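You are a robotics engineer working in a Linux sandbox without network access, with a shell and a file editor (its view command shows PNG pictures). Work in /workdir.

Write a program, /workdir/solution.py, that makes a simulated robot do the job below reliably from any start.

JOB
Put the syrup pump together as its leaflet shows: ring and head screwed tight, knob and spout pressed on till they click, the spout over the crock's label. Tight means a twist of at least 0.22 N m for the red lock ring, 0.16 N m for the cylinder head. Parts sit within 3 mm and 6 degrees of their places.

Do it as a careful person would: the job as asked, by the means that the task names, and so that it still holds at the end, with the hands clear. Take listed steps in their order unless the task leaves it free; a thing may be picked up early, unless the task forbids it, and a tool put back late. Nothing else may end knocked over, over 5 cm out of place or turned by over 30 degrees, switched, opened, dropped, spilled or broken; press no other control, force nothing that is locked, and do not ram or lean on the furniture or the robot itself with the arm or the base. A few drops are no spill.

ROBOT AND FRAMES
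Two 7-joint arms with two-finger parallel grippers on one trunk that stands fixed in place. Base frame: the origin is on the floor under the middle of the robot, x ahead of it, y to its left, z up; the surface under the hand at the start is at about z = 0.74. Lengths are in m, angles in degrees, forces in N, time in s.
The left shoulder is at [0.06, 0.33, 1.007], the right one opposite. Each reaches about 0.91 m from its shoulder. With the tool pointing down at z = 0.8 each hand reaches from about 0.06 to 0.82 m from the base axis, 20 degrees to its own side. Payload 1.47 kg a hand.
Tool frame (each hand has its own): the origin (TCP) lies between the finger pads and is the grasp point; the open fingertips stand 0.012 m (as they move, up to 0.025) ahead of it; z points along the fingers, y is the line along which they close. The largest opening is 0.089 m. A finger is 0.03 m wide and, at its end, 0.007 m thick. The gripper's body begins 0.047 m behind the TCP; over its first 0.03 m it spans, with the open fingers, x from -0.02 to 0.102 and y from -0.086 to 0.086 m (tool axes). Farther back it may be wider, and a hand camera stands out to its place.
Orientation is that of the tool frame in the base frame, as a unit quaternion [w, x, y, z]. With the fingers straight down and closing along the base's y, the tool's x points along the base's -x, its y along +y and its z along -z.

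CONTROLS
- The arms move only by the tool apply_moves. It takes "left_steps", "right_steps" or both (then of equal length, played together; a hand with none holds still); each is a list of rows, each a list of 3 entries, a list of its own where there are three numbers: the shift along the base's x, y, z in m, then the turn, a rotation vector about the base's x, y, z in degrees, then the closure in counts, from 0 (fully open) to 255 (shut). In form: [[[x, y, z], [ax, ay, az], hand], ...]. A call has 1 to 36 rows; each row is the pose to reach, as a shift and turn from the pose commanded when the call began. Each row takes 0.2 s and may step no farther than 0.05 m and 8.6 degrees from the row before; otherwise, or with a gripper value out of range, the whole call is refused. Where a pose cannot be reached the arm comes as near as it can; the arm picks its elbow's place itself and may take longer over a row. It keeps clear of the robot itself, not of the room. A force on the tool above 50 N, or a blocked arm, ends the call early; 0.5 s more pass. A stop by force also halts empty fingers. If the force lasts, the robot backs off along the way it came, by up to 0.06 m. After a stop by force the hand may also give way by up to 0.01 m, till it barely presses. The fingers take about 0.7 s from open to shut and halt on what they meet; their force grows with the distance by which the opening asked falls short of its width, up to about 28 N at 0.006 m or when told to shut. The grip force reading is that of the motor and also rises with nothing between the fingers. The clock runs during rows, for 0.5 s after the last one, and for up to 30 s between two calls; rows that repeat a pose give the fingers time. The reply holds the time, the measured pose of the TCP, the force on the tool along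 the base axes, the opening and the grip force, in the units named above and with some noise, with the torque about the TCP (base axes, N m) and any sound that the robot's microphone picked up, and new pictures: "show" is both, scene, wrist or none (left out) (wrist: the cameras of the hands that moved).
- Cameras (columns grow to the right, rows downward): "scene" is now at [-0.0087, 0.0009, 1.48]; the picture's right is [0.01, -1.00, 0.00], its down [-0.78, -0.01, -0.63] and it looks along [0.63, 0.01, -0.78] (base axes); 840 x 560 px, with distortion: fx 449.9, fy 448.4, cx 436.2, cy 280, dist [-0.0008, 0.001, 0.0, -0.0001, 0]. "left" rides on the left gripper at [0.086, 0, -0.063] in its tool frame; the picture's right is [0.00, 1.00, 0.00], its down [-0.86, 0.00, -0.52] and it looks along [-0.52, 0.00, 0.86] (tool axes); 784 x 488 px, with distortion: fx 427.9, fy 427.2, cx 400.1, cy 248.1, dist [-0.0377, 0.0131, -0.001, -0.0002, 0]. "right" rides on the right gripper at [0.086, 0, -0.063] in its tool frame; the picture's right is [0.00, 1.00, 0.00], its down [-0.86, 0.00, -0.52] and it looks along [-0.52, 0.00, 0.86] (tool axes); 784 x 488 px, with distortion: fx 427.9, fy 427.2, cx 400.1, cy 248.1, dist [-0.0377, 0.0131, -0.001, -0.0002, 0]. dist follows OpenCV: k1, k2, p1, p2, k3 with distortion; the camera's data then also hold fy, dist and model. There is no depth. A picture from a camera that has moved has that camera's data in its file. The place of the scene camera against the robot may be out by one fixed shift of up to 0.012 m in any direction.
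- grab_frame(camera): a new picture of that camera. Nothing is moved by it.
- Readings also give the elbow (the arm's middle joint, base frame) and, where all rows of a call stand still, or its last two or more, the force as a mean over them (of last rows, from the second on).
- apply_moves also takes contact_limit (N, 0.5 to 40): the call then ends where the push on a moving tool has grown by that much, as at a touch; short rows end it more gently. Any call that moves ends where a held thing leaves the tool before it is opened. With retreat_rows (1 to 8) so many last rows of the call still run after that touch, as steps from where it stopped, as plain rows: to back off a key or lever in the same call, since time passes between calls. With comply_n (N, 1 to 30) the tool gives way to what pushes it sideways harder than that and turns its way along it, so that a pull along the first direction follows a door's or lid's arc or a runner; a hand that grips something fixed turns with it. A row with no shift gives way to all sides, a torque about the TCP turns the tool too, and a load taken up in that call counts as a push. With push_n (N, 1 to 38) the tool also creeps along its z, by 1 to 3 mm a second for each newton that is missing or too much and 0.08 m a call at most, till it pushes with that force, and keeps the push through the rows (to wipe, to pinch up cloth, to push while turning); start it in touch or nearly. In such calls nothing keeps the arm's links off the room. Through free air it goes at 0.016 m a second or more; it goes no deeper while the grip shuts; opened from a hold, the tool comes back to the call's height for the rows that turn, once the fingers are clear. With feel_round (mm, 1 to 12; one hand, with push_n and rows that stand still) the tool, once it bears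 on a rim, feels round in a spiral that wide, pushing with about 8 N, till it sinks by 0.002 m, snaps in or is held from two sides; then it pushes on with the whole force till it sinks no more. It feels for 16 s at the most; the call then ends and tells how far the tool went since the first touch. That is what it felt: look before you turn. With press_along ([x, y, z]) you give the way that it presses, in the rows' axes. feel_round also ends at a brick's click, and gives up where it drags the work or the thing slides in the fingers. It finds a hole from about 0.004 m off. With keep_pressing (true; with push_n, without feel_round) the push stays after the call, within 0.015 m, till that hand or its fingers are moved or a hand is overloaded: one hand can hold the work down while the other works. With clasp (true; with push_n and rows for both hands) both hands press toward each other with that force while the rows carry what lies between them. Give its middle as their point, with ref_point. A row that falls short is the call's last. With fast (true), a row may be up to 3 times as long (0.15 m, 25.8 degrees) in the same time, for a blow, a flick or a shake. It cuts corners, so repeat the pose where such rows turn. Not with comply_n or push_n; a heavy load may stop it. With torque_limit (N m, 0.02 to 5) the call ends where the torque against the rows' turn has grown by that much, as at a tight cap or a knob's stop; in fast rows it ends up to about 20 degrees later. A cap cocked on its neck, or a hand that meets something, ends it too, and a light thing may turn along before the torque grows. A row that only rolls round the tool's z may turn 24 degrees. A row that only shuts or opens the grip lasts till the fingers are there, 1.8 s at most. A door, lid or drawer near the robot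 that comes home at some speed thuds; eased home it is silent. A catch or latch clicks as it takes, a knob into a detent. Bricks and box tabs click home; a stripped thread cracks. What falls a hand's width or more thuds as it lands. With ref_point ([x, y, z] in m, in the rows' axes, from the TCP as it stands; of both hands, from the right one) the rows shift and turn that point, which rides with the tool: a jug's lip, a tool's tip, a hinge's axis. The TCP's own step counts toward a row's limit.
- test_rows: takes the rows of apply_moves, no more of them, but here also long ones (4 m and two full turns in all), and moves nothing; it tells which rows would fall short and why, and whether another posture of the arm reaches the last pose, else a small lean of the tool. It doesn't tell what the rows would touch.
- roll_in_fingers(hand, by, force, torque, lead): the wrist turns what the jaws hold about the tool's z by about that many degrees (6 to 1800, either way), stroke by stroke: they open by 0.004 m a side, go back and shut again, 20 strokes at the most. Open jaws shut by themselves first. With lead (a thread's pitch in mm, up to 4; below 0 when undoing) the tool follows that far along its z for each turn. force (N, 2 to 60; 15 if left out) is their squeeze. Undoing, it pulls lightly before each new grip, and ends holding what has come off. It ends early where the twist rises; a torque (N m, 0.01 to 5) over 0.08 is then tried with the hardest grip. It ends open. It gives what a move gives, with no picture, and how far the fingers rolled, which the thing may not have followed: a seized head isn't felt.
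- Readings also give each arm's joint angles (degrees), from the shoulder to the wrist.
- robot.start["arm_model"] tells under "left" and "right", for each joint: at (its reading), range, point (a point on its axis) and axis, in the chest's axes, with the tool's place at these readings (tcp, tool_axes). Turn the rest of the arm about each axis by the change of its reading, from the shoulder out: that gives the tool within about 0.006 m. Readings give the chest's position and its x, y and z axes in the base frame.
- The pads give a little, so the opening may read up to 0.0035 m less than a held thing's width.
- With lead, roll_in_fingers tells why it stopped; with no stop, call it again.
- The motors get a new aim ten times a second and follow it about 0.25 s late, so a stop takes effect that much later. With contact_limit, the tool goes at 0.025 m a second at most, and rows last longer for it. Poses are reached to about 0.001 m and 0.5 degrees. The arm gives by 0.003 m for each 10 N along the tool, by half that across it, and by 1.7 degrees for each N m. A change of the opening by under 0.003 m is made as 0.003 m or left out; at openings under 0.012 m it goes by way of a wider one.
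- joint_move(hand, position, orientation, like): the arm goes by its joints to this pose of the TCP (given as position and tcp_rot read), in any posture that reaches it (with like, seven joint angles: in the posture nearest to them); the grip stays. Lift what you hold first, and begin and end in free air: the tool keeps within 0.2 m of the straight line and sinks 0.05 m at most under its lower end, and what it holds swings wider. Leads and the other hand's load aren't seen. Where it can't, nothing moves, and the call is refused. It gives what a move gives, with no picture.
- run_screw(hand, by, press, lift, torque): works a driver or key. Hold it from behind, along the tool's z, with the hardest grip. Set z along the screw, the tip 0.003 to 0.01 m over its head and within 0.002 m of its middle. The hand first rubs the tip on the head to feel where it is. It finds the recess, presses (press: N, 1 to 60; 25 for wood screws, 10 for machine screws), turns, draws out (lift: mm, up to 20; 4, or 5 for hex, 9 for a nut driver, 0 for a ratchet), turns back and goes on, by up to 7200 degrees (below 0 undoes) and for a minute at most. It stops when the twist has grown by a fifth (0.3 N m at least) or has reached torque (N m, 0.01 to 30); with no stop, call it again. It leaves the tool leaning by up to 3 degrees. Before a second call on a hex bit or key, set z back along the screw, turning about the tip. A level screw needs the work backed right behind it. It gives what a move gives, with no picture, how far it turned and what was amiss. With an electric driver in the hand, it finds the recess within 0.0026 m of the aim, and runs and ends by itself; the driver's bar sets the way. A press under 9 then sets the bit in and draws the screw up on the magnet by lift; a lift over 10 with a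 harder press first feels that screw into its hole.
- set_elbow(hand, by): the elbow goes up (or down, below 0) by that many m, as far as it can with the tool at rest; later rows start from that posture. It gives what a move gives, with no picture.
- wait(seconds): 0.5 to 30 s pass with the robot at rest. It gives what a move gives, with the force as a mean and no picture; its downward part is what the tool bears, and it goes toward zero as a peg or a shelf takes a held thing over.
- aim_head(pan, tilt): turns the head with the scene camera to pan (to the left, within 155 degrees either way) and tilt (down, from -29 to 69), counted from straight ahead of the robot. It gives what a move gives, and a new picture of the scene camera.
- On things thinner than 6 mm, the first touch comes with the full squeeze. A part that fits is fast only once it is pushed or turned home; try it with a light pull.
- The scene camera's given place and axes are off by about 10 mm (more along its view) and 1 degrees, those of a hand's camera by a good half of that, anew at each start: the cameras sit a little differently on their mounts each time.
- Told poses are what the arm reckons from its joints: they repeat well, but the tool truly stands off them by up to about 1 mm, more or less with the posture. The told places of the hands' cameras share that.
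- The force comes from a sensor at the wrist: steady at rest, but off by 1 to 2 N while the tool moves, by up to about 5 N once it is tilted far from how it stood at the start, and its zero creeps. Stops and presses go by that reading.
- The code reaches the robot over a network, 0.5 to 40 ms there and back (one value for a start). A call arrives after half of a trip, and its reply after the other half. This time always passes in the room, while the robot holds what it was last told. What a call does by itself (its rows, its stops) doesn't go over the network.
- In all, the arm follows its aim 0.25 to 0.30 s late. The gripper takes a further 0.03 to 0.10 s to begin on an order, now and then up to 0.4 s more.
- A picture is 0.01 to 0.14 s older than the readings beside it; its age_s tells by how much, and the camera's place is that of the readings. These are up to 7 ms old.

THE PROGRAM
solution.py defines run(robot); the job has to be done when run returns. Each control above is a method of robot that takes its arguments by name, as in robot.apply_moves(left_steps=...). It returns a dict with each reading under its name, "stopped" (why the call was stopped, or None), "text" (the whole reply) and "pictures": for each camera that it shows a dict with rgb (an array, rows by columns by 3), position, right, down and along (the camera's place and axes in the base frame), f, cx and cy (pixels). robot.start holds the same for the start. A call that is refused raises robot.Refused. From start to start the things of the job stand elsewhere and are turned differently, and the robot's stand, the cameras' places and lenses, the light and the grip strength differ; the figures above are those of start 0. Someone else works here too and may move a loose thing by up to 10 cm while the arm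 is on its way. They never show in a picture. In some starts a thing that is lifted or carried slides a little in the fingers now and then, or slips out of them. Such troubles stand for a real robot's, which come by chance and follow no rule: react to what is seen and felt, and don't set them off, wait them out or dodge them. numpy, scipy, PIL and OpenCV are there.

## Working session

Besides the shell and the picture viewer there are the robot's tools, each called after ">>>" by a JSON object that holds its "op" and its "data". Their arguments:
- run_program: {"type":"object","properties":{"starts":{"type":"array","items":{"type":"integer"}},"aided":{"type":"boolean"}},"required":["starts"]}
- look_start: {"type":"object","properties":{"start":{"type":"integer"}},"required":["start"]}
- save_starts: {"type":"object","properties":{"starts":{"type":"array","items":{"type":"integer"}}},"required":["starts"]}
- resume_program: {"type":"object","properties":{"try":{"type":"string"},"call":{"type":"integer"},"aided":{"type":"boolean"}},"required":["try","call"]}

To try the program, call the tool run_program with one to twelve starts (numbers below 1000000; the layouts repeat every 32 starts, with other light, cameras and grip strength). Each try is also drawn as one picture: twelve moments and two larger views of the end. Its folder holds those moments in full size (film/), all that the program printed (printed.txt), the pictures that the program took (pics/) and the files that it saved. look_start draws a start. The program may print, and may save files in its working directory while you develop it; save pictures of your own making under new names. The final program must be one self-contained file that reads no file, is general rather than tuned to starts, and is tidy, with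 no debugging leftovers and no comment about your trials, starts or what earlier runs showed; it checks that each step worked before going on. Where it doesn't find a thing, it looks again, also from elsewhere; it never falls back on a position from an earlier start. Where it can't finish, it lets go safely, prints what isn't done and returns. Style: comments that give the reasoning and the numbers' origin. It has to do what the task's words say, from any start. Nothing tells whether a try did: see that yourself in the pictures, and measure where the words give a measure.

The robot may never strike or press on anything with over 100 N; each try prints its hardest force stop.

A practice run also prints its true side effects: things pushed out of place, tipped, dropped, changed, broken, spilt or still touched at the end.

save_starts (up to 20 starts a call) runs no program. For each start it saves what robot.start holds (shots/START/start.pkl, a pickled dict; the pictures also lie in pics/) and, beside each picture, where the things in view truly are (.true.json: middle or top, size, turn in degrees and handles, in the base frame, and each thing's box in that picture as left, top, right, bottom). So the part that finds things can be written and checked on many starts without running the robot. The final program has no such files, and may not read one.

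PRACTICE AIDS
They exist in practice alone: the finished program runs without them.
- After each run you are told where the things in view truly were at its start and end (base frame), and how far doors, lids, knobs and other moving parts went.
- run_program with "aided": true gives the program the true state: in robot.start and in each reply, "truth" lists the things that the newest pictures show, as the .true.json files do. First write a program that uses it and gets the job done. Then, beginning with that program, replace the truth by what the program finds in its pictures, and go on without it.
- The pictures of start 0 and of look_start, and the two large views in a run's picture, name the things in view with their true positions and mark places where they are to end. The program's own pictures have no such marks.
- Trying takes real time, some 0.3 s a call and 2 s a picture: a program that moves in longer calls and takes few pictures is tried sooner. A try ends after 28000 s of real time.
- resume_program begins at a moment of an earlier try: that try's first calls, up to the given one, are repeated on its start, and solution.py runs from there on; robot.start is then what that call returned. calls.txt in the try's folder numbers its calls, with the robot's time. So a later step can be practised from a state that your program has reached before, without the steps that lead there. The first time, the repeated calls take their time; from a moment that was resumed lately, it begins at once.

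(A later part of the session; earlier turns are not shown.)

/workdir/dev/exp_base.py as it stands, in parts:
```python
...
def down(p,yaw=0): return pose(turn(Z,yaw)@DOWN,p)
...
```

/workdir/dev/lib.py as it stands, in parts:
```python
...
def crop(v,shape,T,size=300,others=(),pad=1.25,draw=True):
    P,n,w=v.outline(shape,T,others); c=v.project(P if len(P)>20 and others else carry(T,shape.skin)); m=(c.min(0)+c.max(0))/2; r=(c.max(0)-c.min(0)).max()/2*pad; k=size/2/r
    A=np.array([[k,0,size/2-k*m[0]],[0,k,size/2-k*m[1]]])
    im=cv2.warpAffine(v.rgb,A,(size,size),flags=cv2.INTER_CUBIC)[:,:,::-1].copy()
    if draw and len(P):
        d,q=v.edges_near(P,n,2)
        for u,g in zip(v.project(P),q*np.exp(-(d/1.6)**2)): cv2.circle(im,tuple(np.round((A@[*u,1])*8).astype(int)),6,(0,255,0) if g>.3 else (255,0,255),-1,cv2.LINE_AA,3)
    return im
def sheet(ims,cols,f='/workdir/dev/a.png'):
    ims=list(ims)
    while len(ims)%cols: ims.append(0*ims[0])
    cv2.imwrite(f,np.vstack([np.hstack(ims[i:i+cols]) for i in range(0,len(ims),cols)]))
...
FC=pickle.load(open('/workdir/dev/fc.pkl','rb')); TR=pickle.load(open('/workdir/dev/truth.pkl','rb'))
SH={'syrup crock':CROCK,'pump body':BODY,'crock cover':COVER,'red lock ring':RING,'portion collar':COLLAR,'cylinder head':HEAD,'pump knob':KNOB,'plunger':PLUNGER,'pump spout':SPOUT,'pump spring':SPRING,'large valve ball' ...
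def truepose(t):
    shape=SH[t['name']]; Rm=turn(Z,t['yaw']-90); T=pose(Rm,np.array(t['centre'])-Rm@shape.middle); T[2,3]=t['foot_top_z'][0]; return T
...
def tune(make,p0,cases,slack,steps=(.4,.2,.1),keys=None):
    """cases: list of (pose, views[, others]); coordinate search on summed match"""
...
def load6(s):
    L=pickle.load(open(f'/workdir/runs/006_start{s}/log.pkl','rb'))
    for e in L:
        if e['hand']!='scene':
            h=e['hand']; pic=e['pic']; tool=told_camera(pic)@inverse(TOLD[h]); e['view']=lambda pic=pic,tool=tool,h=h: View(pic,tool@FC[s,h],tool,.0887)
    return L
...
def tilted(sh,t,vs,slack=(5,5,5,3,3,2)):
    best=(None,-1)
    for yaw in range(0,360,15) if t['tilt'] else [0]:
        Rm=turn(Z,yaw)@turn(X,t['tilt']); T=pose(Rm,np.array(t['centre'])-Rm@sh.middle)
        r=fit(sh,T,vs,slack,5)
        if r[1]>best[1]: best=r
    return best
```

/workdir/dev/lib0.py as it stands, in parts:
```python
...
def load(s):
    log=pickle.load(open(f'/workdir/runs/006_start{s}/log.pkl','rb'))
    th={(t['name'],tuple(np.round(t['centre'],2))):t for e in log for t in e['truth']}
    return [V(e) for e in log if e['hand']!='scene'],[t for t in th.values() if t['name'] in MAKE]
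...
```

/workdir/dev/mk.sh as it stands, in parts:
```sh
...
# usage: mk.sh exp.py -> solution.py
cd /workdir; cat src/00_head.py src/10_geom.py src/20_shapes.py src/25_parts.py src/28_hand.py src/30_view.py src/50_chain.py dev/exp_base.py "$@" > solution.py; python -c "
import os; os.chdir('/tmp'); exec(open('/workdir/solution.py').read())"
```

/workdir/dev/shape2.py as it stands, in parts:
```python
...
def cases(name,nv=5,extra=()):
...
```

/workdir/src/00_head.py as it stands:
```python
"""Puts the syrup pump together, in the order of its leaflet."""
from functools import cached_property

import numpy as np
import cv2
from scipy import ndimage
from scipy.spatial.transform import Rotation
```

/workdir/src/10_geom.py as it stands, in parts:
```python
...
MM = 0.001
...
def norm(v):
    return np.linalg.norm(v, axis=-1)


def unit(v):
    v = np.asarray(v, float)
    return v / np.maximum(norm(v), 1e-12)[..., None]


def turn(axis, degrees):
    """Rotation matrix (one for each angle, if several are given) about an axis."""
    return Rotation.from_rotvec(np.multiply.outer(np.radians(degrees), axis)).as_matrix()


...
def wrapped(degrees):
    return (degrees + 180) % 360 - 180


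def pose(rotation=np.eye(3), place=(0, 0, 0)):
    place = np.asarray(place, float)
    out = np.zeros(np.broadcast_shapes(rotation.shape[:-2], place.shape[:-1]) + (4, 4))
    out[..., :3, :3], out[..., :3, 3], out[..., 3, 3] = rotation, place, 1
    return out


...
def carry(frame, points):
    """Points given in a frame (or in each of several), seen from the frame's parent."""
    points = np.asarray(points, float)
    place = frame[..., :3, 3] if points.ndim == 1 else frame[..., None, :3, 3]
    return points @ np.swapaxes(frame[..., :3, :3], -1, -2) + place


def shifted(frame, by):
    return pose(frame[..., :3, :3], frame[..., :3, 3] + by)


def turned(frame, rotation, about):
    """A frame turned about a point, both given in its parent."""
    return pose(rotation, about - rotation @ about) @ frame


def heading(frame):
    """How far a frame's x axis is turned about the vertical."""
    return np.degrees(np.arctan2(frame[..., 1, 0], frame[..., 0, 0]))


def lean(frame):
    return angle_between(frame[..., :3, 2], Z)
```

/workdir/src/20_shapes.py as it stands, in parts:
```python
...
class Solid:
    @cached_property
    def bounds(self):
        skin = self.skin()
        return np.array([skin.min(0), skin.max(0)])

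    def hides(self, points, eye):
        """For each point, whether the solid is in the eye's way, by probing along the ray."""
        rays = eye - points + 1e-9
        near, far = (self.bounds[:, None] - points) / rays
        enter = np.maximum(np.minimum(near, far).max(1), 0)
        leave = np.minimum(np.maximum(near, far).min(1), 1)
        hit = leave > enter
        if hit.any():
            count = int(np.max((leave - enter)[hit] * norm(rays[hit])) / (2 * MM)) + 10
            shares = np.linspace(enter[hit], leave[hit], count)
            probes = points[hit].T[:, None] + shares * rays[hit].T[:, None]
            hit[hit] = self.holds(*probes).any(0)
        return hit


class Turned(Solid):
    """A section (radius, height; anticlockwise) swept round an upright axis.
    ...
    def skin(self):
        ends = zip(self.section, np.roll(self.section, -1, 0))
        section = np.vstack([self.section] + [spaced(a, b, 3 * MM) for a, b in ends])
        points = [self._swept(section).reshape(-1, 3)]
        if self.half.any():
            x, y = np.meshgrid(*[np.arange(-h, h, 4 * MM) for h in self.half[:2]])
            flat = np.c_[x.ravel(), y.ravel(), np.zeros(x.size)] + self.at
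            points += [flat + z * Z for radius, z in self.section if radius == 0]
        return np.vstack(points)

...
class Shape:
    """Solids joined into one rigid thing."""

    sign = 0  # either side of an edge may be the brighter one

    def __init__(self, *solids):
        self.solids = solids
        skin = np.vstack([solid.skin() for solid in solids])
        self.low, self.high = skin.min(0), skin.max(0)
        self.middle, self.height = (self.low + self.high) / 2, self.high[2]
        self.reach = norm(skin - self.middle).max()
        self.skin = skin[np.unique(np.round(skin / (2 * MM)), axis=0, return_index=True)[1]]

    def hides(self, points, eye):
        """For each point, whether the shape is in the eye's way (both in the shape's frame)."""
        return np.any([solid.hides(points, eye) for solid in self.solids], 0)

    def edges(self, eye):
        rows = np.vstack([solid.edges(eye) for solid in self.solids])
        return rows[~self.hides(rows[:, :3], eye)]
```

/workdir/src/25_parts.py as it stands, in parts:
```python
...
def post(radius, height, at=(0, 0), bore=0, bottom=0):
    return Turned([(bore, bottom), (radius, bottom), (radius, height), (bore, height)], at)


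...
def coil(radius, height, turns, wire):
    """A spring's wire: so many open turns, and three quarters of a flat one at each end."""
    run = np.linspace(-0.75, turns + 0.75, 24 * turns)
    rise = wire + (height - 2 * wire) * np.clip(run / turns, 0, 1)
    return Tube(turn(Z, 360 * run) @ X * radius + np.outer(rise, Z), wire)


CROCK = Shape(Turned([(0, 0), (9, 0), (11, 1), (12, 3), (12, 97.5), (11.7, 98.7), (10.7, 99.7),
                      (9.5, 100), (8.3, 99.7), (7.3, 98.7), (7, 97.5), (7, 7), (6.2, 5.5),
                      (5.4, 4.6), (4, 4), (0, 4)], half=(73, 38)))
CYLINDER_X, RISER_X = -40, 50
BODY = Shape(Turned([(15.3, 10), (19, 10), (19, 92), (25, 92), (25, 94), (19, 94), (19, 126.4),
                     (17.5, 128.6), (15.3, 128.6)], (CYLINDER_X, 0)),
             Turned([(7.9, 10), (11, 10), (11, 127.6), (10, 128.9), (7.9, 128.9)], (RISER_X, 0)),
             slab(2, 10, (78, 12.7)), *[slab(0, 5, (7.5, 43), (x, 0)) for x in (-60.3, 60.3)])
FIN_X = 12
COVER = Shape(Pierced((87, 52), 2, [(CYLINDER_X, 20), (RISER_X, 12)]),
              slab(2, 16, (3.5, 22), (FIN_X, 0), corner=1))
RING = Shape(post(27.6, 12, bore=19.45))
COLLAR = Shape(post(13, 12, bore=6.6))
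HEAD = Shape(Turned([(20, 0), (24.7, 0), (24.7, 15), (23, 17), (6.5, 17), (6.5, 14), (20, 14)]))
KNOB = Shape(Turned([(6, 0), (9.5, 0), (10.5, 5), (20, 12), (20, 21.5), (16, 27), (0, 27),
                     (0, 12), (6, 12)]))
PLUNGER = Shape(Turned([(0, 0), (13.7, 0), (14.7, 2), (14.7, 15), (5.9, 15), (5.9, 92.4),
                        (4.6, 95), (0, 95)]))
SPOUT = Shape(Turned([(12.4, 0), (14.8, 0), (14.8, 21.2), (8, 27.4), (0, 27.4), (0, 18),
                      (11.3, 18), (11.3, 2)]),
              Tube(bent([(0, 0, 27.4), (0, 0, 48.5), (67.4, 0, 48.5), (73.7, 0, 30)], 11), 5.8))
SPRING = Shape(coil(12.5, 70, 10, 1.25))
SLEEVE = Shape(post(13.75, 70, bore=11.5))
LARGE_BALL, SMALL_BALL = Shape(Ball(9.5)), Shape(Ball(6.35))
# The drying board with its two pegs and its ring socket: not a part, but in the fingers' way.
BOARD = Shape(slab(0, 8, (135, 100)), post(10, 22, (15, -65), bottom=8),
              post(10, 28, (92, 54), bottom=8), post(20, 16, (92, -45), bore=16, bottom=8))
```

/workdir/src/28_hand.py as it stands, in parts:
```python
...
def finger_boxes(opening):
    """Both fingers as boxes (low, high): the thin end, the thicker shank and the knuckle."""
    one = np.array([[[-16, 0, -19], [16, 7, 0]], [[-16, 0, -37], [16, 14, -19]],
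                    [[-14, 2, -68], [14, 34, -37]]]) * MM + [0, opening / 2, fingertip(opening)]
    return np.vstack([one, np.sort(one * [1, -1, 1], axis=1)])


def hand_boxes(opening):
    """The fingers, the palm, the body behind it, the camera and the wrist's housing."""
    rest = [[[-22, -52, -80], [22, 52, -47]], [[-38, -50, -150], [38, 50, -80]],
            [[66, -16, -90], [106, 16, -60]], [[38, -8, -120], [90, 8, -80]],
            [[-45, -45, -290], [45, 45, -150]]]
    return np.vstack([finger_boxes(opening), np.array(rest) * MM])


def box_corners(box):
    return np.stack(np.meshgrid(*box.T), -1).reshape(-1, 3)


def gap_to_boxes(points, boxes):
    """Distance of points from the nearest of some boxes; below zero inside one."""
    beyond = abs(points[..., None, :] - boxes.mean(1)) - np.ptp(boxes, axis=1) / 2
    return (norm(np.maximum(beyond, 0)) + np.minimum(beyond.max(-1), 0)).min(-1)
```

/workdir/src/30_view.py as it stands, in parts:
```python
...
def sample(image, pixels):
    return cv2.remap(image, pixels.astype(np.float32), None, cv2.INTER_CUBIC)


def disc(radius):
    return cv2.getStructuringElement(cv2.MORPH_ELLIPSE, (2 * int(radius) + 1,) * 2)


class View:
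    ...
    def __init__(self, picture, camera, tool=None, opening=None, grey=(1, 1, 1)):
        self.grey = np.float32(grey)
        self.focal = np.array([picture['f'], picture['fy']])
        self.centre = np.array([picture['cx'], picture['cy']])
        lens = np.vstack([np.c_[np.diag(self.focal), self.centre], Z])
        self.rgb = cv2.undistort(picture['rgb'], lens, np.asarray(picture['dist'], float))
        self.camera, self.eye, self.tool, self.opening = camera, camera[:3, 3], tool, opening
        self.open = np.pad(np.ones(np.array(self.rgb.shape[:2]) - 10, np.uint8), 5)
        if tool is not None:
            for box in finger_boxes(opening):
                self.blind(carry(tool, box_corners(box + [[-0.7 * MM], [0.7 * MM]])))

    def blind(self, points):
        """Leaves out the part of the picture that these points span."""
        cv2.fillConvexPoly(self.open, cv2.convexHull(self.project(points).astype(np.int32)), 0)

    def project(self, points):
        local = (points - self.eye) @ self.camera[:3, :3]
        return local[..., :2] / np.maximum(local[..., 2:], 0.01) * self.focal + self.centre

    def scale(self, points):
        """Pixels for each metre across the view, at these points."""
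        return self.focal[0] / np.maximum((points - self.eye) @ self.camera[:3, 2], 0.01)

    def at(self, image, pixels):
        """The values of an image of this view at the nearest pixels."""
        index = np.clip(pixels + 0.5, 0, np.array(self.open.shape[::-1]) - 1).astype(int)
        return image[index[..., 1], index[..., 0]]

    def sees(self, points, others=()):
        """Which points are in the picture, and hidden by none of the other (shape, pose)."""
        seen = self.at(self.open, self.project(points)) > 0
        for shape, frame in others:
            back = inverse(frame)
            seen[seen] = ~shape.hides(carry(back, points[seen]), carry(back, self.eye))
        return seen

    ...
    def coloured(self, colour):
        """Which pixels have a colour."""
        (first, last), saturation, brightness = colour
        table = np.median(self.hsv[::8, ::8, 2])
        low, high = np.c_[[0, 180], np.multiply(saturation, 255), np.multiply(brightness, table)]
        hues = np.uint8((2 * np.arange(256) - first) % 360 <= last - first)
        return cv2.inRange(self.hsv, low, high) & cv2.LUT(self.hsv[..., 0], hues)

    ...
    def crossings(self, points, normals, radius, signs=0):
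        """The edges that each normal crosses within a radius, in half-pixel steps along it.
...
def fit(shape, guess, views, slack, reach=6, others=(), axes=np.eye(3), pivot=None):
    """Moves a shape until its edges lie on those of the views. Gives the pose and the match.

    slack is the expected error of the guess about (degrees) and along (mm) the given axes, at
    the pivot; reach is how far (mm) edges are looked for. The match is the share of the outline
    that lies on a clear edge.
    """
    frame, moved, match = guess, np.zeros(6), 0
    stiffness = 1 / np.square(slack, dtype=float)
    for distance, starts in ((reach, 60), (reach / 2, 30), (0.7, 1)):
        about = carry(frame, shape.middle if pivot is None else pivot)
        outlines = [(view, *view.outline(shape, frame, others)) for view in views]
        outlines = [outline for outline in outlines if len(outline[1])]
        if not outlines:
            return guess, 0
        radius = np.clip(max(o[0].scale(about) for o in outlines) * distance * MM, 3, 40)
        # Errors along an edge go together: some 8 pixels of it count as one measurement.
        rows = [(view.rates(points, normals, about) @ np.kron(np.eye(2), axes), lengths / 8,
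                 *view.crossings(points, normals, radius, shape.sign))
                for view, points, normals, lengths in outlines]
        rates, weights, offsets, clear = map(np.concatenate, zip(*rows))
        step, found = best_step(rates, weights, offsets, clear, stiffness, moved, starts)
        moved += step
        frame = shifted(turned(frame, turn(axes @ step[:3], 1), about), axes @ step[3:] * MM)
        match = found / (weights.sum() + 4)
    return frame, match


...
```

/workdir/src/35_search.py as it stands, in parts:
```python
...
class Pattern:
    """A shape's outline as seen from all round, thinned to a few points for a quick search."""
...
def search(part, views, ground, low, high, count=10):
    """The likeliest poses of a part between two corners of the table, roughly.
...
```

View /workdir/dev/a.png

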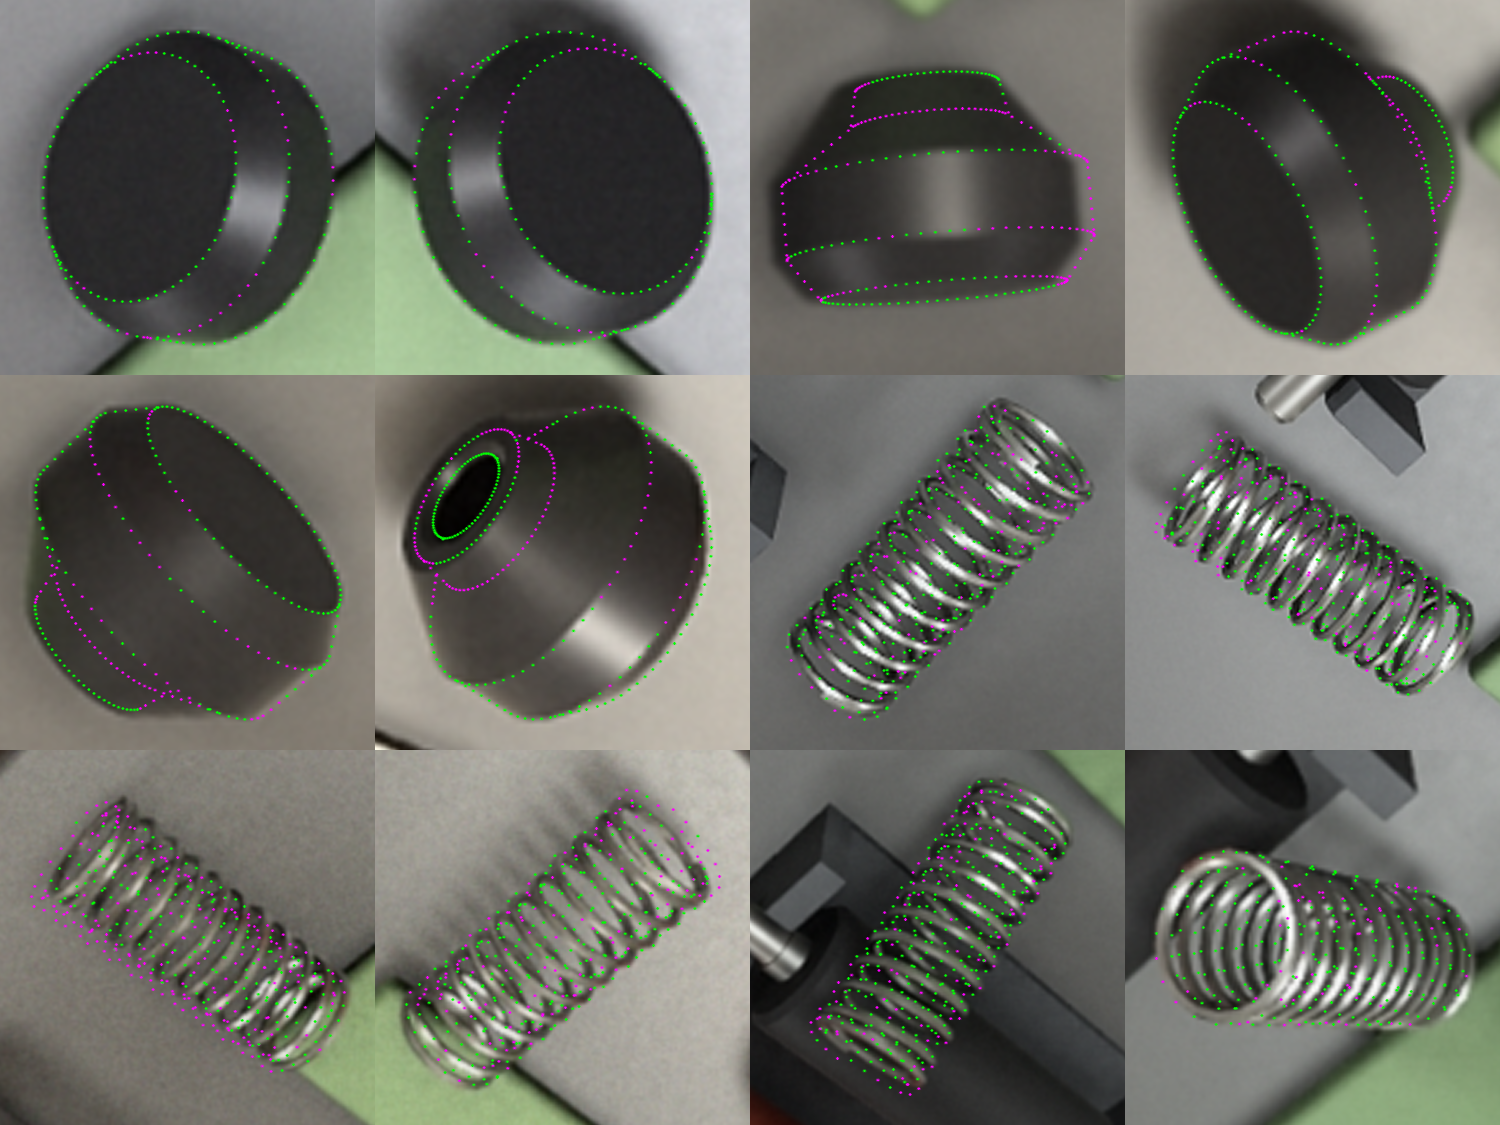

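```bash
cd /workdir/dev && export OMP_NUM_THREADS=1 OPENBLAS_NUM_THREADS=1
python - <<'E'
s=open('/workdir/src/25_parts.py').read()
a=s.index('KNOB ='); b=s.index('PLUNGER =')
s=s[:a]+"KNOB = Shape(Turned([(6.2, 0), (11, 0), (20, 12), (20, 22), (16, 27), (0, 27), (0, 12), (6.2, 12)]))\n"+s[b:]
open('/workdir/src/25_parts.py','w').write(s)
E
cat > t.py <<'E'
from lib import *
import copy
ims=[]
def textured(v,F):
    w=copy.copy(v); g=np.sqrt(sum((p**2).sum(-1) for p in v.gradient)); g=np.maximum(g-2*v.grain,0); g=np.uint8(255*g/(g+8))
    g=cv2.morphologyEx(g,cv2.MORPH_CLOSE,disc(v.scale(F[:3,3])*.005))
    w.rgb=np.dstack([g]*3); im=cv2.GaussianBlur(w.rgb.astype(np.float32),(0,0),.7)/3; w.gradient=[cv2.Scharr(im,-1,*o)/32 for o in((1,0),(0,1))]; w.grain=1; return w
SOL=Shape(post(13.75,70))
name='pump spring'
for s in (18,30,27,12,14,29,13,20):
    L=load6(s); es=[e for e in L if e['tag']==name]; t=[t for t in TR[s] if t['name']==name][0]
    vs=[e['view']() for e in es]
    for sh,ws in((SLEEVE,vs),(SOL,[textured(v,truepose(t)) for v in vs]),(SPRING,vs)):
        F,m=tilted(sh,t,ws,(5,5,90 if sh is SPRING and not t['tilt'] else 5,3,3,2)); print(s,t['tilt'],round(lean(F),1),F[:2,2],(carry(F,sh.middle)-t['centre'])*1e3,round(m,2))
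        if t['tilt'] and sh is not SPRING: ims+=[crop(v,sh,F,375,pad=1.2) for v in ws]
sheet(ims,4)
E
python t.py
```

```text
18 90 84.6 [-0.159  0.983] [ 0.803 -1.696 -1.115] 0.35
18 90 87.9 [-0.139  0.99 ] [ 0.791 -1.598 -0.265] 0.35
18 90 88.6 [-0.141  0.99 ] [ 1.07  -3.115 -1.515] 0.38
30 90 90.6 [1.    0.026] [-0.055 -1.109 -1.28 ] 0.3
30 90 89.9 [1.    0.027] [-0.88  -0.267 -0.656] 0.31
30 90 87.7 [-0.999 -0.037] [-2.854 -2.059  1.206] 0.32
27 47 47.7 [ 0.012 -0.739] [-0.36   0.366  0.241] 0.38
27 47 47.7 [-0.033 -0.739] [ 0.818 -0.577 -0.641] 0.24
27 47 44.8 [-0.028 -0.704] [-0.08  -2.062  1.346] 0.41
12 0 0.3 [-0.005  0.001] [-0.594  1.428 -1.949] 0.43
12 0 0.8 [-0.005 -0.014] [-1.866  1.313 -1.419] 0.32
12 0 1.1 [-0.014 -0.013] [-1.988 -0.104 -1.058] 0.32
14 0 0.9 [-0.009  0.012] [ 0.196 -0.836 -0.731] 0.43
14 0 0.6 [-0.011  0.001] [-0.415 -0.11  -0.947] 0.31
14 0 0.3 [-0.005 -0.   ] [-0.659 -0.057 -2.667] 0.38
29 0 0.6 [-0.01  -0.001] [ 0.271 -1.632 -0.669] 0.38
29 0 1.6 [-0.022 -0.016] [-0.216 -1.054 -1.619] 0.24
29 0 1.6 [-0.005 -0.028] [ 0.403 -0.378 -1.575] 0.31
13 0 1.1 [-0.011  0.015] [-0.209 -1.107 -1.303] 0.45
13 0 0.8 [0.011 0.009] [-0.685 -0.487  0.084] 0.32
13 0 0.3 [-0.005 -0.001] [-0.969 -0.288  0.505] 0.37
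20 0 2.1 [0.022 0.029] [ 0.122 -1.052 -1.442] 0.41
20 0 1.8 [-0.024  0.019] [ 0.976  0.159 -0.298] 0.28
20 0 2.4 [-0.042 -0.   ] [ 1.25  -0.238 -1.903] 0.39
```

View /workdir/dev/a.png

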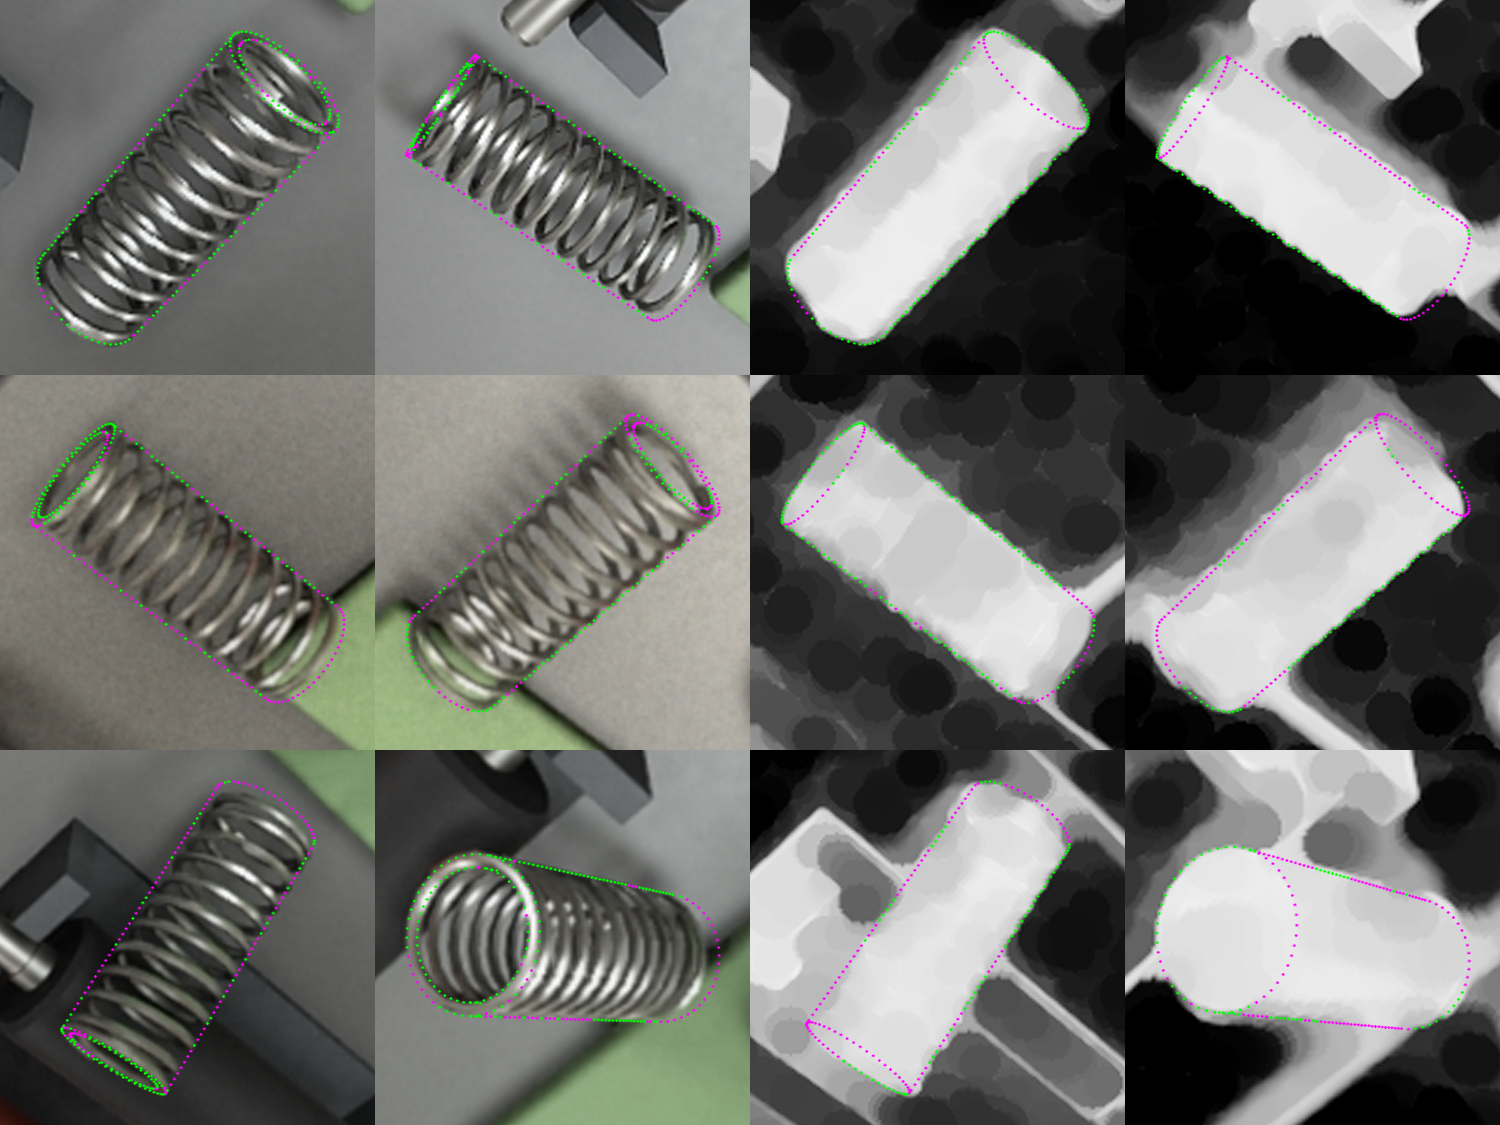

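```bash
cd /workdir/dev && export OMP_NUM_THREADS=1 OPENBLAS_NUM_THREADS=1
cat > t.py <<'E'
from lib import *
name='pump spring'; cases=[]
for s in (18,30,27,12,14,29,13,20):
    L=load6(s); es=[e for e in L if e['tag']==name]; t=[t for t in TR[s] if t['name']==name][0]
    vs=[e['view']() for e in es]; cases.append([tilted(SLEEVE,t,vs)[0],vs])
tune(lambda R,r,H: Shape(post(R,35+H,bore=r,bottom=35-H)),dict(R=13.6,r=11.4,H=34),cases,(1,1,1,1,1,1))
ims=[]
for s in (12,20,29,13):
    L=load6(s); t=[t for t in TR[s] if t['name']=='syrup crock'][0]; T=truepose(t)
    vs=[e['view']() for e in L if e['tag'] in('survey','syrup crock','ring')]
    c=carry(T,[.085,0,.05]); vs=[v for v in vs if v.sees(c[None])[0]]; v=max(vs,key=lambda v:unit(v.eye-c)@T[:3,0]); print(unit(v.eye-c)@T[:3,0])
    g=np.mgrid[100:0:300j,-50:50:300j]; P=carry(T,np.stack([85+0*g[0],g[1],g[0]],-1).reshape(-1,3)*MM); ims.append(sample(v.rgb,v.project(P).reshape(300,300,2))[:,:,::-1])
sheet(ims,4)
E
python t.py; grep -E "joint_move" ../runs/018_start9/calls.txt | head -3; sed -n 1,12p ../runs/018_start9/calls.txt; python -c "
import pickle;d=pickle.load(open('/workdir/runs/018_start9/s15.pkl','rb'));print(d['start']['arm_model']['right'])"
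```

```text
0.4 0.434 {'R': 13.6, 'r': 11.8, 'H': 33.2}
0.2 0.436 {'R': 13.6, 'r': 11.8, 'H': 33.4}
0.1 0.438 {'R': 13.6, 'r': 11.9, 'H': 33.4}
0.33295729915199207
-0.0037573263615537445
0.32985996776412335
0.34467569748152205
1 5.2 s joint_move
2 10.6 s joint_move
4 12.8 s joint_move
1 5.2 s joint_move
2 10.6 s joint_move
3 10.6 s grab_frame
4 12.8 s joint_move
5 13.5 s apply_moves
6 14.5 s wait
7 14.5 s grab_frame
8 15.7 s apply_moves
9 16.7 s wait
10 16.7 s grab_frame
11 17.9 s apply_moves
12 18.9 s wait
{'at': [80.11, -31.71, -46.02, 119.12, -22.57, 84.22, -138.94], 'range': [[-175.0, 175.0], [-116.0, 118.0], [-175.0, 175.0], [-3.0, 181.0], [-175.0, 175.0], [-95.0, 178.0], [-175.0, 175.0]], 'point': [[0.06, -0.33, 0.0], [0.06, -0.33, 0.0], [0.0335, -0.4817, 0.2493], [0.0761, -0.4577, 0.2684], [0.3581, -0.252, 0.3072], [0.3581, -0.252, 0.3072], [0.4161, -0.2021, 0.2106]], 'axis': [[0.0, 0.0, 1.0], [-0.9851, 0.1718, 0.0], [-0.0903, -0.5178, 0.8507], [-0.5789, 0.7223, 0.3782], [0.7519, 0.6524, -0.0952], [-0.6557, 0.755, -0.0041], [0.0069, 0.0005, -1.0]], 'slides': [False, False, False, False, False, False, False], 'tcp': [0.4171, -0.202, 0.0608], 'tool_axes': [[-1.0, 0.0016, -0.0069], [0.0016, 1.0, 0.0005], [0.0069, 0.0005, -1.0]]}
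```

View /workdir/dev/a.png

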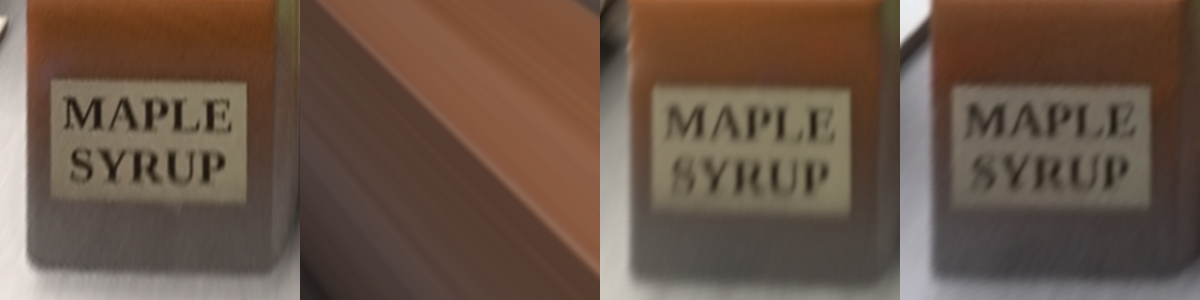

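```bash
cd /workdir && python - <<'E'
s=open('src/25_parts.py').read()
s=s.replace("SPRING = Shape(coil(12.5, 70, 10, 1.25))\nSLEEVE = Shape(post(13.75, 70, bore=11.5))","""# The spring is told from other things by its wire, but measured better as a plain sleeve.
WIRE = Shape(coil(12.6, 68, 10, 1.1))
SPRING = Shape(post(13.6, 68.4, bore=11.8, bottom=1.6))""")
open('src/25_parts.py','w').write(s)
s=open('src/20_shapes.py').read()
s=s.replace("np.arange(-h, h, 4 * MM)","np.arange(-h, h, 3 * MM)")
s=s.replace('''    sign = 0  # either side of an edge may be the brighter one

''','')
s+='''class Group:
    """Shapes that sit unturned at given places in one frame, to be fitted as one."""

    def __init__(self, members):
        self.members = members
        self.middle = np.mean([shape.middle + place for shape, place in members], 0)

    def edges(self, eye):
        rows = np.vstack([shape.edges(eye - place) + np.r_[place, 0, 0, 0, 0]
                          for shape, place in self.members])
        for shape, place in self.members:
            rows = rows[~shape.hides(rows[:, :3] - place, eye - place)]
        return rows


'''
open('src/20_shapes.py','w').write(s)
s=open('src/30_view.py').read()
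s=s.replace("view.crossings(points, normals, radius, shape.sign)","view.crossings(points, normals, radius)")
s=s.replace('''        self.open = np.pad(np.ones(np.array(self.rgb.shape[:2]) - 10, np.uint8), 5)
        if tool is not None:
            for box in finger_boxes(opening):
                self.blind(carry(tool, box_corners(box + [[-0.7 * MM], [0.7 * MM]])))

    def blind(self, points):
        """Leaves out the part of the picture that these points span."""
        cv2.fillConvexPoly(self.open, cv2.convexHull(self.project(points).astype(np.int32)), 0)
''','''        self.open = np.pad(np.ones(np.array(self.rgb.shape[:2]) - 10, np.uint8), 5)
        if tool is not None:
            for box in finger_boxes(opening):
                self.blind(carry(tool, box_corners(box)), 3)

    def blind(self, points, margin):
        """Leaves out the part of the picture that these points span, and some pixels round it."""
        hull = cv2.convexHull(self.project(points).astype(np.int32))
        cv2.fillConvexPoly(self.open, hull, 0)
        cv2.polylines(self.open, [hull], True, 0, 2 * margin)
''')
s=s.replace('''        self.camera, self.eye, self.tool, self.opening = camera, camera[:3, 3], tool, opening
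''','''        self.camera, self.eye, self.tool, self.grey = camera, camera[:3, 3], tool, np.float32(grey)
''').replace("        self.grey = np.float32(grey)\n","")
open('src/30_view.py','w').write(s)
s=open('src/28_hand.py').read()
s=s.replace('''def gap_to_boxes''','''@lru_cache(8)
def hand_points(opening):
    """Points on the hand's skin, and which of them belong to the fingers' thin ends."""
    points, ends = [], []
    for i, (low, high) in enumerate(hand_boxes(opening)):
        step = (7 if i < 6 else 16) * MM
        grid = np.stack(np.meshgrid(*[np.linspace(a, b, int((b - a) / step) + 2)
                                      for a, b in zip(low, high)]), -1).reshape(-1, 3)
        points.append(grid[np.any((grid == low) | (grid == high), 1)])
        ends += [i in (0, 3)] * len(points[-1])
    return np.vstack(points), np.array(ends)


def gap_to_boxes''')
open('src/28_hand.py','w').write(s)
s=open('src/00_head.py').read().replace("from functools import cached_property\n","from copy import copy\nfrom dataclasses import dataclass\nfrom functools import cached_property, lru_cache\n"); open('src/00_head.py','w').write(s)
E
cat > src/40_bench.py <<'E'
# ---------------------------------------------------------------------------------------------
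# What is known of the bench and of the things on it
# ---------------------------------------------------------------------------------------------

class Trouble(Exception):
    """Something didn't work; the step may be tried again."""


@dataclass
class Grip:
    """Where the pads take a part, in mm in its frame."""

    width: float
    heights: tuple  # of the contact on the gripped axis, the best first
    room: float  # how far below the contact the fingers may reach
    x: float = 0
    spins: tuple = tuple(range(0, 360, 15))  # of the hand about that axis; 90 closes along x


@dataclass(eq=False)
class Part:
    """A thing on the bench. Its heights on the pump are in mm above the pump body's foot."""

    name: str
    shape: Shape
    colour: tuple
    grip: Grip = None
    x: float = CYLINDER_X  # where its axis stands on the pump body
    entry: float = 128.6  # height of its foot where it first has to fit
    loose: float = None  # ... where it rests before it is screwed or pressed home
    home: float = 0  # ... in the end
    torque: float = None  # N m that it has to be screwed tight with
    rests: tuple = (0,)  # leans in which it rests on a flat top
    leans: tuple = ()  # further ones, against something
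    round: bool = True
    two_ended: bool = False  # either end may go down
    sketch: Shape = None  # what is searched for, if not its shape
    pose: np.ndarray = None
    level: float = None  # height of its foot now, once it is on the pump

    @cached_property
    def pattern(self):
        return Pattern(self.sketch or self.shape)

    @cached_property
    def attitudes(self):
        return attitudes(self.shape, self.rests + self.leans, self.round)

    @property
    def middle(self):
        return carry(self.pose, self.shape.middle)

    def seat(self, height):
        """Its pose on the pump body, at a height."""
        return pose(place=np.array([self.x, 0, height]) * MM)

    def with_lean(self, frame, degrees):
        """A pose tipped about the part's middle until it has a given lean."""
        axis = unit(np.cross(Z, frame[:3, 2]) + 1e-9 * X)
        return turned(frame, turn(axis, degrees - lean(frame)), carry(frame, self.shape.middle))

    def tidied(self, frame):
        """The same pose, with a round part's y axis level and a two-ended one's foot down."""
        if self.two_ended and lean(frame) > 90:
            frame = turned(frame, turn(frame[:3, 0], 180), carry(frame, self.shape.middle))
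        if self.round:
            up = frame[:3, 2]
            level = unit(np.cross(Z, up) + 1e-6 * Y)
            frame = pose(np.c_[np.cross(level, up), level, up], frame[:3, 3])
        return frame

    def measure(self, guess, views, reach, others=()):
        """The part's pose near a guess, and how well it matches the views in edges and colour.

        A lean is hard to see exactly, so one in which the part rests is taken if it fits as well.
        """
        tilt = 6 if self.leans or len(self.rests) > 1 else 0.05
        frame, match = fit(self.shape, guess, views, (tilt, tilt, 5, *[reach / 2] * 3), reach, others)
        rest = min(np.abs(self.rests), key=lambda degrees: abs(degrees - lean(frame)))
        if abs(rest - lean(frame)) < 8:
            resting = fit(self.shape, self.with_lean(frame, rest), views, (0.05, 0.05, 2, 2, 2, 2),
                          2, others)
            if resting[1] > 0.88 * match:
                frame, match = resting
        return self.tidied(frame), match * min(1, 0.2 + 1.6 * self.colour_share(frame, views, others))

    def colour_share(self, frame, views, others=()):
        """How much of what the views should show of the part has its colour."""
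        skin = self.shape.skin[::len(self.shape.skin) // 200 + 1]
        hits = []
        for view in views:
            points = carry(frame, skin)
            points = points[view.sees(points, [(self.shape, frame), *others])]
            if len(points):
                hits += list(view.at(view.coloured(self.colour), view.project(points)) > 0)
        return np.sum(hits) / (len(hits) + 1)


def masked(views, things, margin):
    """Copies of views in which some (shape, pose) are blanked out."""
    copies = [copy(view) for view in views]
    for view in copies:
        view.open = view.open.copy()
        for shape, frame in things:
            for solid in shape.solids:
                view.blind(carry(frame, solid.hull), margin)
    return copies


class Relief:
    """The heights of everything on the bench, to keep a hand clear of it."""

    LOW, CELL, SIZE = np.array([0, -0.8]), 2 * MM, (560, 800)
    MARGINS = np.array([1, 4, 8, 16]) * MM

    def __init__(self, things, strangers):
        heights = np.full(self.SIZE, TABLE, np.float32)
        for shape, frame in things:
            points = carry(frame, shape.skin)
            np.maximum.at(heights.reshape(-1), self.cells(points), points[:, 2].astype(np.float32))
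        self.heights = cv2.morphologyEx(heights, cv2.MORPH_CLOSE, np.ones((3, 3), np.uint8))
        self.widened = [cv2.dilate(self.heights, disc(m / self.CELL + 0.5)) for m in self.MARGINS]
        self.strangers = strangers

    def cells(self, points):
        index = ((points[..., :2] - self.LOW) / self.CELL + 0.5).astype(int)
        return np.ravel_multi_index(np.moveaxis(index, -1, 0), self.SIZE, mode='clip')

    def under(self, points):
        return self.heights.take(self.cells(points))

    def room(self, points, ends=False):
        """For sets of points: how many of the MARGINS they keep to known things (0 at a touch),
        and which share of them may be in a strange one. Finger ends may pass closely over a top.
        """
        cells, z = self.cells(points), points[..., 2]
        kept = sum(np.all(z - heights.take(cells) > np.where(ends, 1.2 * MM, margin + MM), -1)
                   for heights, margin in zip(self.widened, self.MARGINS))
        return kept, np.mean(z < self.strangers.take(cells), -1)


def strange_heights(views):
    """How high things that aren't the pump's may stand, as a map in Relief's cells.

    In the views, the known things are blanked out. What is left is bare table where it shows no
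    edge over a patch of 20 mm. Over a place that isn't bare, something may stand as high as
    the first level at which a view sees through to bare table.
    """
    states = []
    for view in views:
        rough = (norm(np.hypot(*view.gradient)) > 2.5 * view.grain + 3) & (view.open > 0)
        patch = disc(10 * MM * view.focal[0] / (view.eye[2] - TABLE))
        bare = cv2.morphologyEx(cv2.medianBlur(np.uint8(~rough), 3), cv2.MORPH_OPEN, patch)
        states.append((2 - bare) * view.open)
    size = np.array(Relief.SIZE) // 2
    points = np.c_[np.argwhere(np.ones(size)) * 2 * Relief.CELL + Relief.LOW, np.zeros(size.prod())]
    heights, rising = np.zeros(len(points), np.float32), np.arange(len(points))
    for z in TABLE + np.arange(4, 290, 10) * MM:
        seen = np.array([view.at(state, view.project(points[rising] + z * Z))
                         for view, state in zip(views, states)])
        bare, taken = np.sum(seen == 1, 0), np.sum(seen == 2, 0)
        rising = rising[(taken >= 3 * bare) & ((taken >= 2) | (heights[rising] > 0))]
        heights[rising] = z + 5 * MM
    heights = cv2.morphologyEx(heights.reshape(size), cv2.MORPH_OPEN, disc(1))
    return cv2.resize(heights, Relief.SIZE[::-1], interpolation=cv2.INTER_NEAREST)


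class Bench:
    """The pump's parts in the order of the leaflet, and where everything was last seen."""

    FLOOR = pose(place=6 * MM * Z)  # the pump body's place in the crock

    def __init__(self):
        self.crock = Part('crock', CROCK, BROWN, round=False)
        self.board = Part('drying board', BOARD, GREEN, round=False)
        self.parts = [
            Part('pump body', BODY, GREY, Grip(38, (114,), 16, CYLINDER_X), x=0, entry=94,
                 round=False),
            Part('cover', COVER, GREY, Grip(8, (11,), 7, FIN_X, (90, 270)), x=0, home=94,
                 round=False),
            Part('lock ring', RING, RED, Grip(55, (7,), 5), loose=103, home=97, torque=0.22,
                 leans=(15,), two_ended=True),
            Part('small ball', SMALL_BALL, YELLOW, Grip(12.7, (6.35,), 4.6), RISER_X, home=106.6),
            Part('large ball', LARGE_BALL, BLUE, Grip(19, (9.5,), 7), home=15.5),
            Part('spring', SPRING, GREY, Grip(27.5, (52, 62), 16), home=24, rests=(0, 90),
                 leans=(15, 30, 45, 60, 75), two_ended=True, sketch=WIRE),
            Part('plunger', PLUNGER, GREY, Grip(12, (62, 74, 86), 17), home=94, rests=(0,),
                 leans=tuple(range(11, 100, 11))),
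            Part('cylinder head', HEAD, GREY, Grip(50, (11,), 4.5), entry=175, loose=123, home=117,
                 torque=0.16, leans=(15,)),
            *[Part('collar', COLLAR, ORANGE, Grip(26, (7,), 5), entry=189, home=home, rests=(0, 90),
                   leans=(30,), two_ended=True) for home in (134, 146)],
            Part('knob', KNOB, BLACK, Grip(40, (17,), 12), entry=189, loose=178.5, home=177,
                 rests=(0, 53, 90, 180)),
            Part('spout', SPOUT, GREY, Grip(29.6, (11,), 9, spins=(0, 90, 180, 270)), RISER_X,
                 loose=114, home=111, rests=(108, -108), leans=(0,), round=False)]
        self.body = self.parts[0]
        self.things = [self.crock, self.board] + self.parts
        self.strangers = np.zeros(Relief.SIZE, np.float32)

    def standing(self, *without):
        """Shape and pose of everything whose place is known."""
        return [(thing.shape, thing.pose) for thing in self.things
                if thing.pose is not None and thing not in without]

    def relief(self, *without):
        return Relief(self.standing(*without), self.strangers)

    @property
    def pump(self):
        return self.crock.pose @ self.FLOOR

    def put_pump(self, frame):
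        """Notes where the crock stands with all that is on it, from the pump body's place."""
        self.crock.pose = pose(turn(Z, heading(frame)), [*frame[:2, 3], TABLE])
        for part in self.parts:
            if part.level is not None:
                part.pose = self.pump @ part.seat(part.level)

    @staticmethod
    def put(part, frame):
        """Notes where a loose thing lies. An arm reckons heights up to 3 mm off, so a thing that
        is seen that near the table or the board's top is taken to lie on it.
        """
        gaps = carry(frame, part.shape.skin)[:, 2].min() - TABLE - np.array([0, 8 * MM])
        gap = min(gaps, key=abs)
        part.pose = shifted(frame, -gap * Z) if gap < 4 * MM else frame

    def find(self, part, groups, low, high):
        """The best (pose, match) for a thing in any group of views, away from all known things."""
        known = self.standing(part, self.board)
        tops = [(thing.shape, thing.pose) for thing in (self.board, self.parts[1])
                if thing is not part and thing.pose is not None]
        ground, best = Relief(tops, None), (None, 0)
        for views in groups:
            views = masked(views, known, 3)
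            for guess in search(part, views, ground.under, low, high):
                guesses = [guess]
                if not part.round:  # these look much the same turned end for end
                    guesses.append(turned(guess, turn(Z, 180), carry(guess, part.shape.middle)))
                for guess in guesses:
                    frame, match = part.measure(guess, views, 7)
                    if part.sketch:
                        match = np.sqrt(match * fit(part.sketch, frame, views, [1] * 6, 1)[1])
                    best = max(best, (frame, match), key=lambda found: found[1])
        return best


E
python - <<'E'
s=open('/workdir/src/20_shapes.py').read()
s=s.replace('''    @cached_property
    def bounds(self):
        skin = self.skin()
        return np.array([skin.min(0), skin.max(0)])
''','''    @cached_property
    def hull(self):
        skin = self.skin()
        return skin[ConvexHull(skin).vertices]

    @cached_property
    def bounds(self):
        return np.array([self.hull.min(0), self.hull.max(0)])
''')
open('/workdir/src/20_shapes.py','w').write(s)
s=open('/workdir/src/00_head.py').read().replace("from scipy.spatial.transform","from scipy.spatial import ConvexHull\nfrom scipy.spatial.transform"); open('/workdir/src/00_head.py','w').write(s)
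E
cat >> dev/lib.py <<'E'
NAME={'crock':'syrup crock','drying board':'drying board','pump body':'pump body','cover':'crock cover','lock ring':'red lock ring','small ball':'small valve ball','large ball':'large valve ball','spring':'pump spring','plunger':'plunger','cylinder head':'cylinder head','collar':'portion collar','knob':'pump knob','spout':'pump spout'}
def show_map(b):
    r=b.relief(); im=np.zeros(r.SIZE+(3,),np.uint8); im[...,1]=np.where(r.heights>TABLE+.001,70+np.clip((r.heights-TABLE)*1500,0,185),0)
    im[...,2]=np.where(b.strangers>0,70+np.clip((b.strangers-TABLE)*1500,0,185),0); im[...,0]=np.clip((b.strangers-TABLE-.12)*1500,0,255)
    return im[::-1,::-1][:480,30:-30].copy()
E
cat > dev/ts.py <<'E'
from lib import *
ims=[]
for s in map(int,sys.argv[2:]):
    L=load6(s); T=TR[s]+[t for e in L for t in e['truth']]; groups=[]; t0=time.time()
    for h in('left','right'):
        vs=[e['view']() for e in L if e['tag']=='survey' and e['hand']==h]
        g=np.median(np.vstack([(v.rgb[::8,::8]/(v.rgb[::8,::8].mean(2,keepdims=True)+1)).reshape(-1,3) for v in vs]),0)
        for v in vs: v.grey=np.float32(g); v.bearings; v.hsv
        groups.append(vs)
    b=Bench(); out=[]
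    for p in b.things:
        F,m=b.find(p,groups,(.2,-.5),(.93,.56)); b.put(p,F)
        t=min([t for t in T if t['name']==NAME[p.name]],key=lambda t:norm(p.middle-t['centre']))
        out.append('%s %.0f/%.0f/%.0f'%(p.name[-6:],m*100,norm(p.middle-t['centre'])*1e3,lean(F)-t['tilt'] if p.round or t['tilt']>20 else wrapped(heading(F)-t['yaw']+90)))
    t1=time.time(); b.strangers=strange_heights(masked(sum(groups,[]),b.standing(),7)); print(s,'%.0f %.1f'%(t1-t0,time.time()-t1),', '.join(out),flush=True); ims.append(show_map(b))
sheet(ims,2,sys.argv[1])
E
cd dev; export OMP_NUM_THREADS=1 OPENBLAS_NUM_THREADS=1; (python ts.py a.png 18 12 14 29 > o1.txt &  python ts.py b.png 30 13 20 27 > o2.txt; wait); cat o1.txt o2.txt
```

```text
18 61 0.3 crock 59/2/180,  board 49/54/90, p body 47/2/0, cover 56/0/0, k ring 67/1/0, l ball 60/2/0, e ball 52/2/0, spring 38/5/-0, lunger 57/2/0, r head 48/1/0, collar 67/2/-1, collar 60/2/0, knob 62/1/0, spout 50/2/0
12 63 0.3 crock 58/1/180,  board 41/1/179, p body 45/1/-0, cover 63/2/-0, k ring 64/3/0, l ball 58/1/0, e ball 54/3/0, spring 34/2/0, lunger 51/2/2, r head 54/2/0, collar 70/1/0, collar 64/2/1, knob 52/2/0, spout 35/1/0
14 57 0.3 crock 66/1/-0,  board 44/0/180, p body 44/1/-0, cover 63/1/-0, k ring 55/1/0, l ball 50/1/0, e ball 56/1/0, spring 43/2/0, lunger 55/1/-0, r head 55/2/0, collar 69/1/0, collar 64/1/0, knob 26/6/-1, spout 50/1/-0
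29 64 0.3 crock 44/2/179,  board 32/3/178, p body 42/1/0, cover 65/0/0, k ring 57/1/0, l ball 47/11/0, e ball 51/2/0, spring 30/2/0, lunger 30/1/0, r head 56/1/0, collar 51/1/-0, collar 33/6/29, knob 28/6/1, spout 45/4/0
30 61 0.3 crock 46/2/-0,  board 52/44/90, p body 40/1/-0, cover 58/2/-0, k ring 62/3/0, l ball 44/1/0, e ball 51/2/0, spring 21/740/-48, lunger 37/2/0, r head 48/2/0, collar 48/4/0, collar 45/9/79, knob 28/5/-37, spout 42/2/0
13 55 0.2 crock 56/1/-0,  board 44/1/180, p body 45/1/0, cover 63/0/0, k ring 64/4/0, l ball 49/1/0, e ball 61/1/0, spring 41/2/0, lunger 54/1/0, r head 52/1/0, collar 59/2/0, collar 31/7/35, knob 49/2/0, spout 41/1/-0
20 61 0.3 crock 58/2/-180,  board 43/48/90, p body 46/1/-0, cover 64/2/-0, k ring 63/2/0, l ball 43/1/0, e ball 46/1/0, spring 34/2/0, lunger 35/2/1, r head 54/2/0, collar 68/2/0, collar 63/2/0, knob 38/2/0, spout 37/1/-0
27 64 0.3 crock 60/0/0,  board 44/1/180, p body 45/1/-0, cover 67/1/0, k ring 65/1/0, l ball 57/1/0, e ball 56/1/0, spring 38/1/-2, lunger 59/1/0, r head 45/1/0, collar 69/1/0, collar 66/1/0, knob 60/1/0, spout 51/1/-0
```

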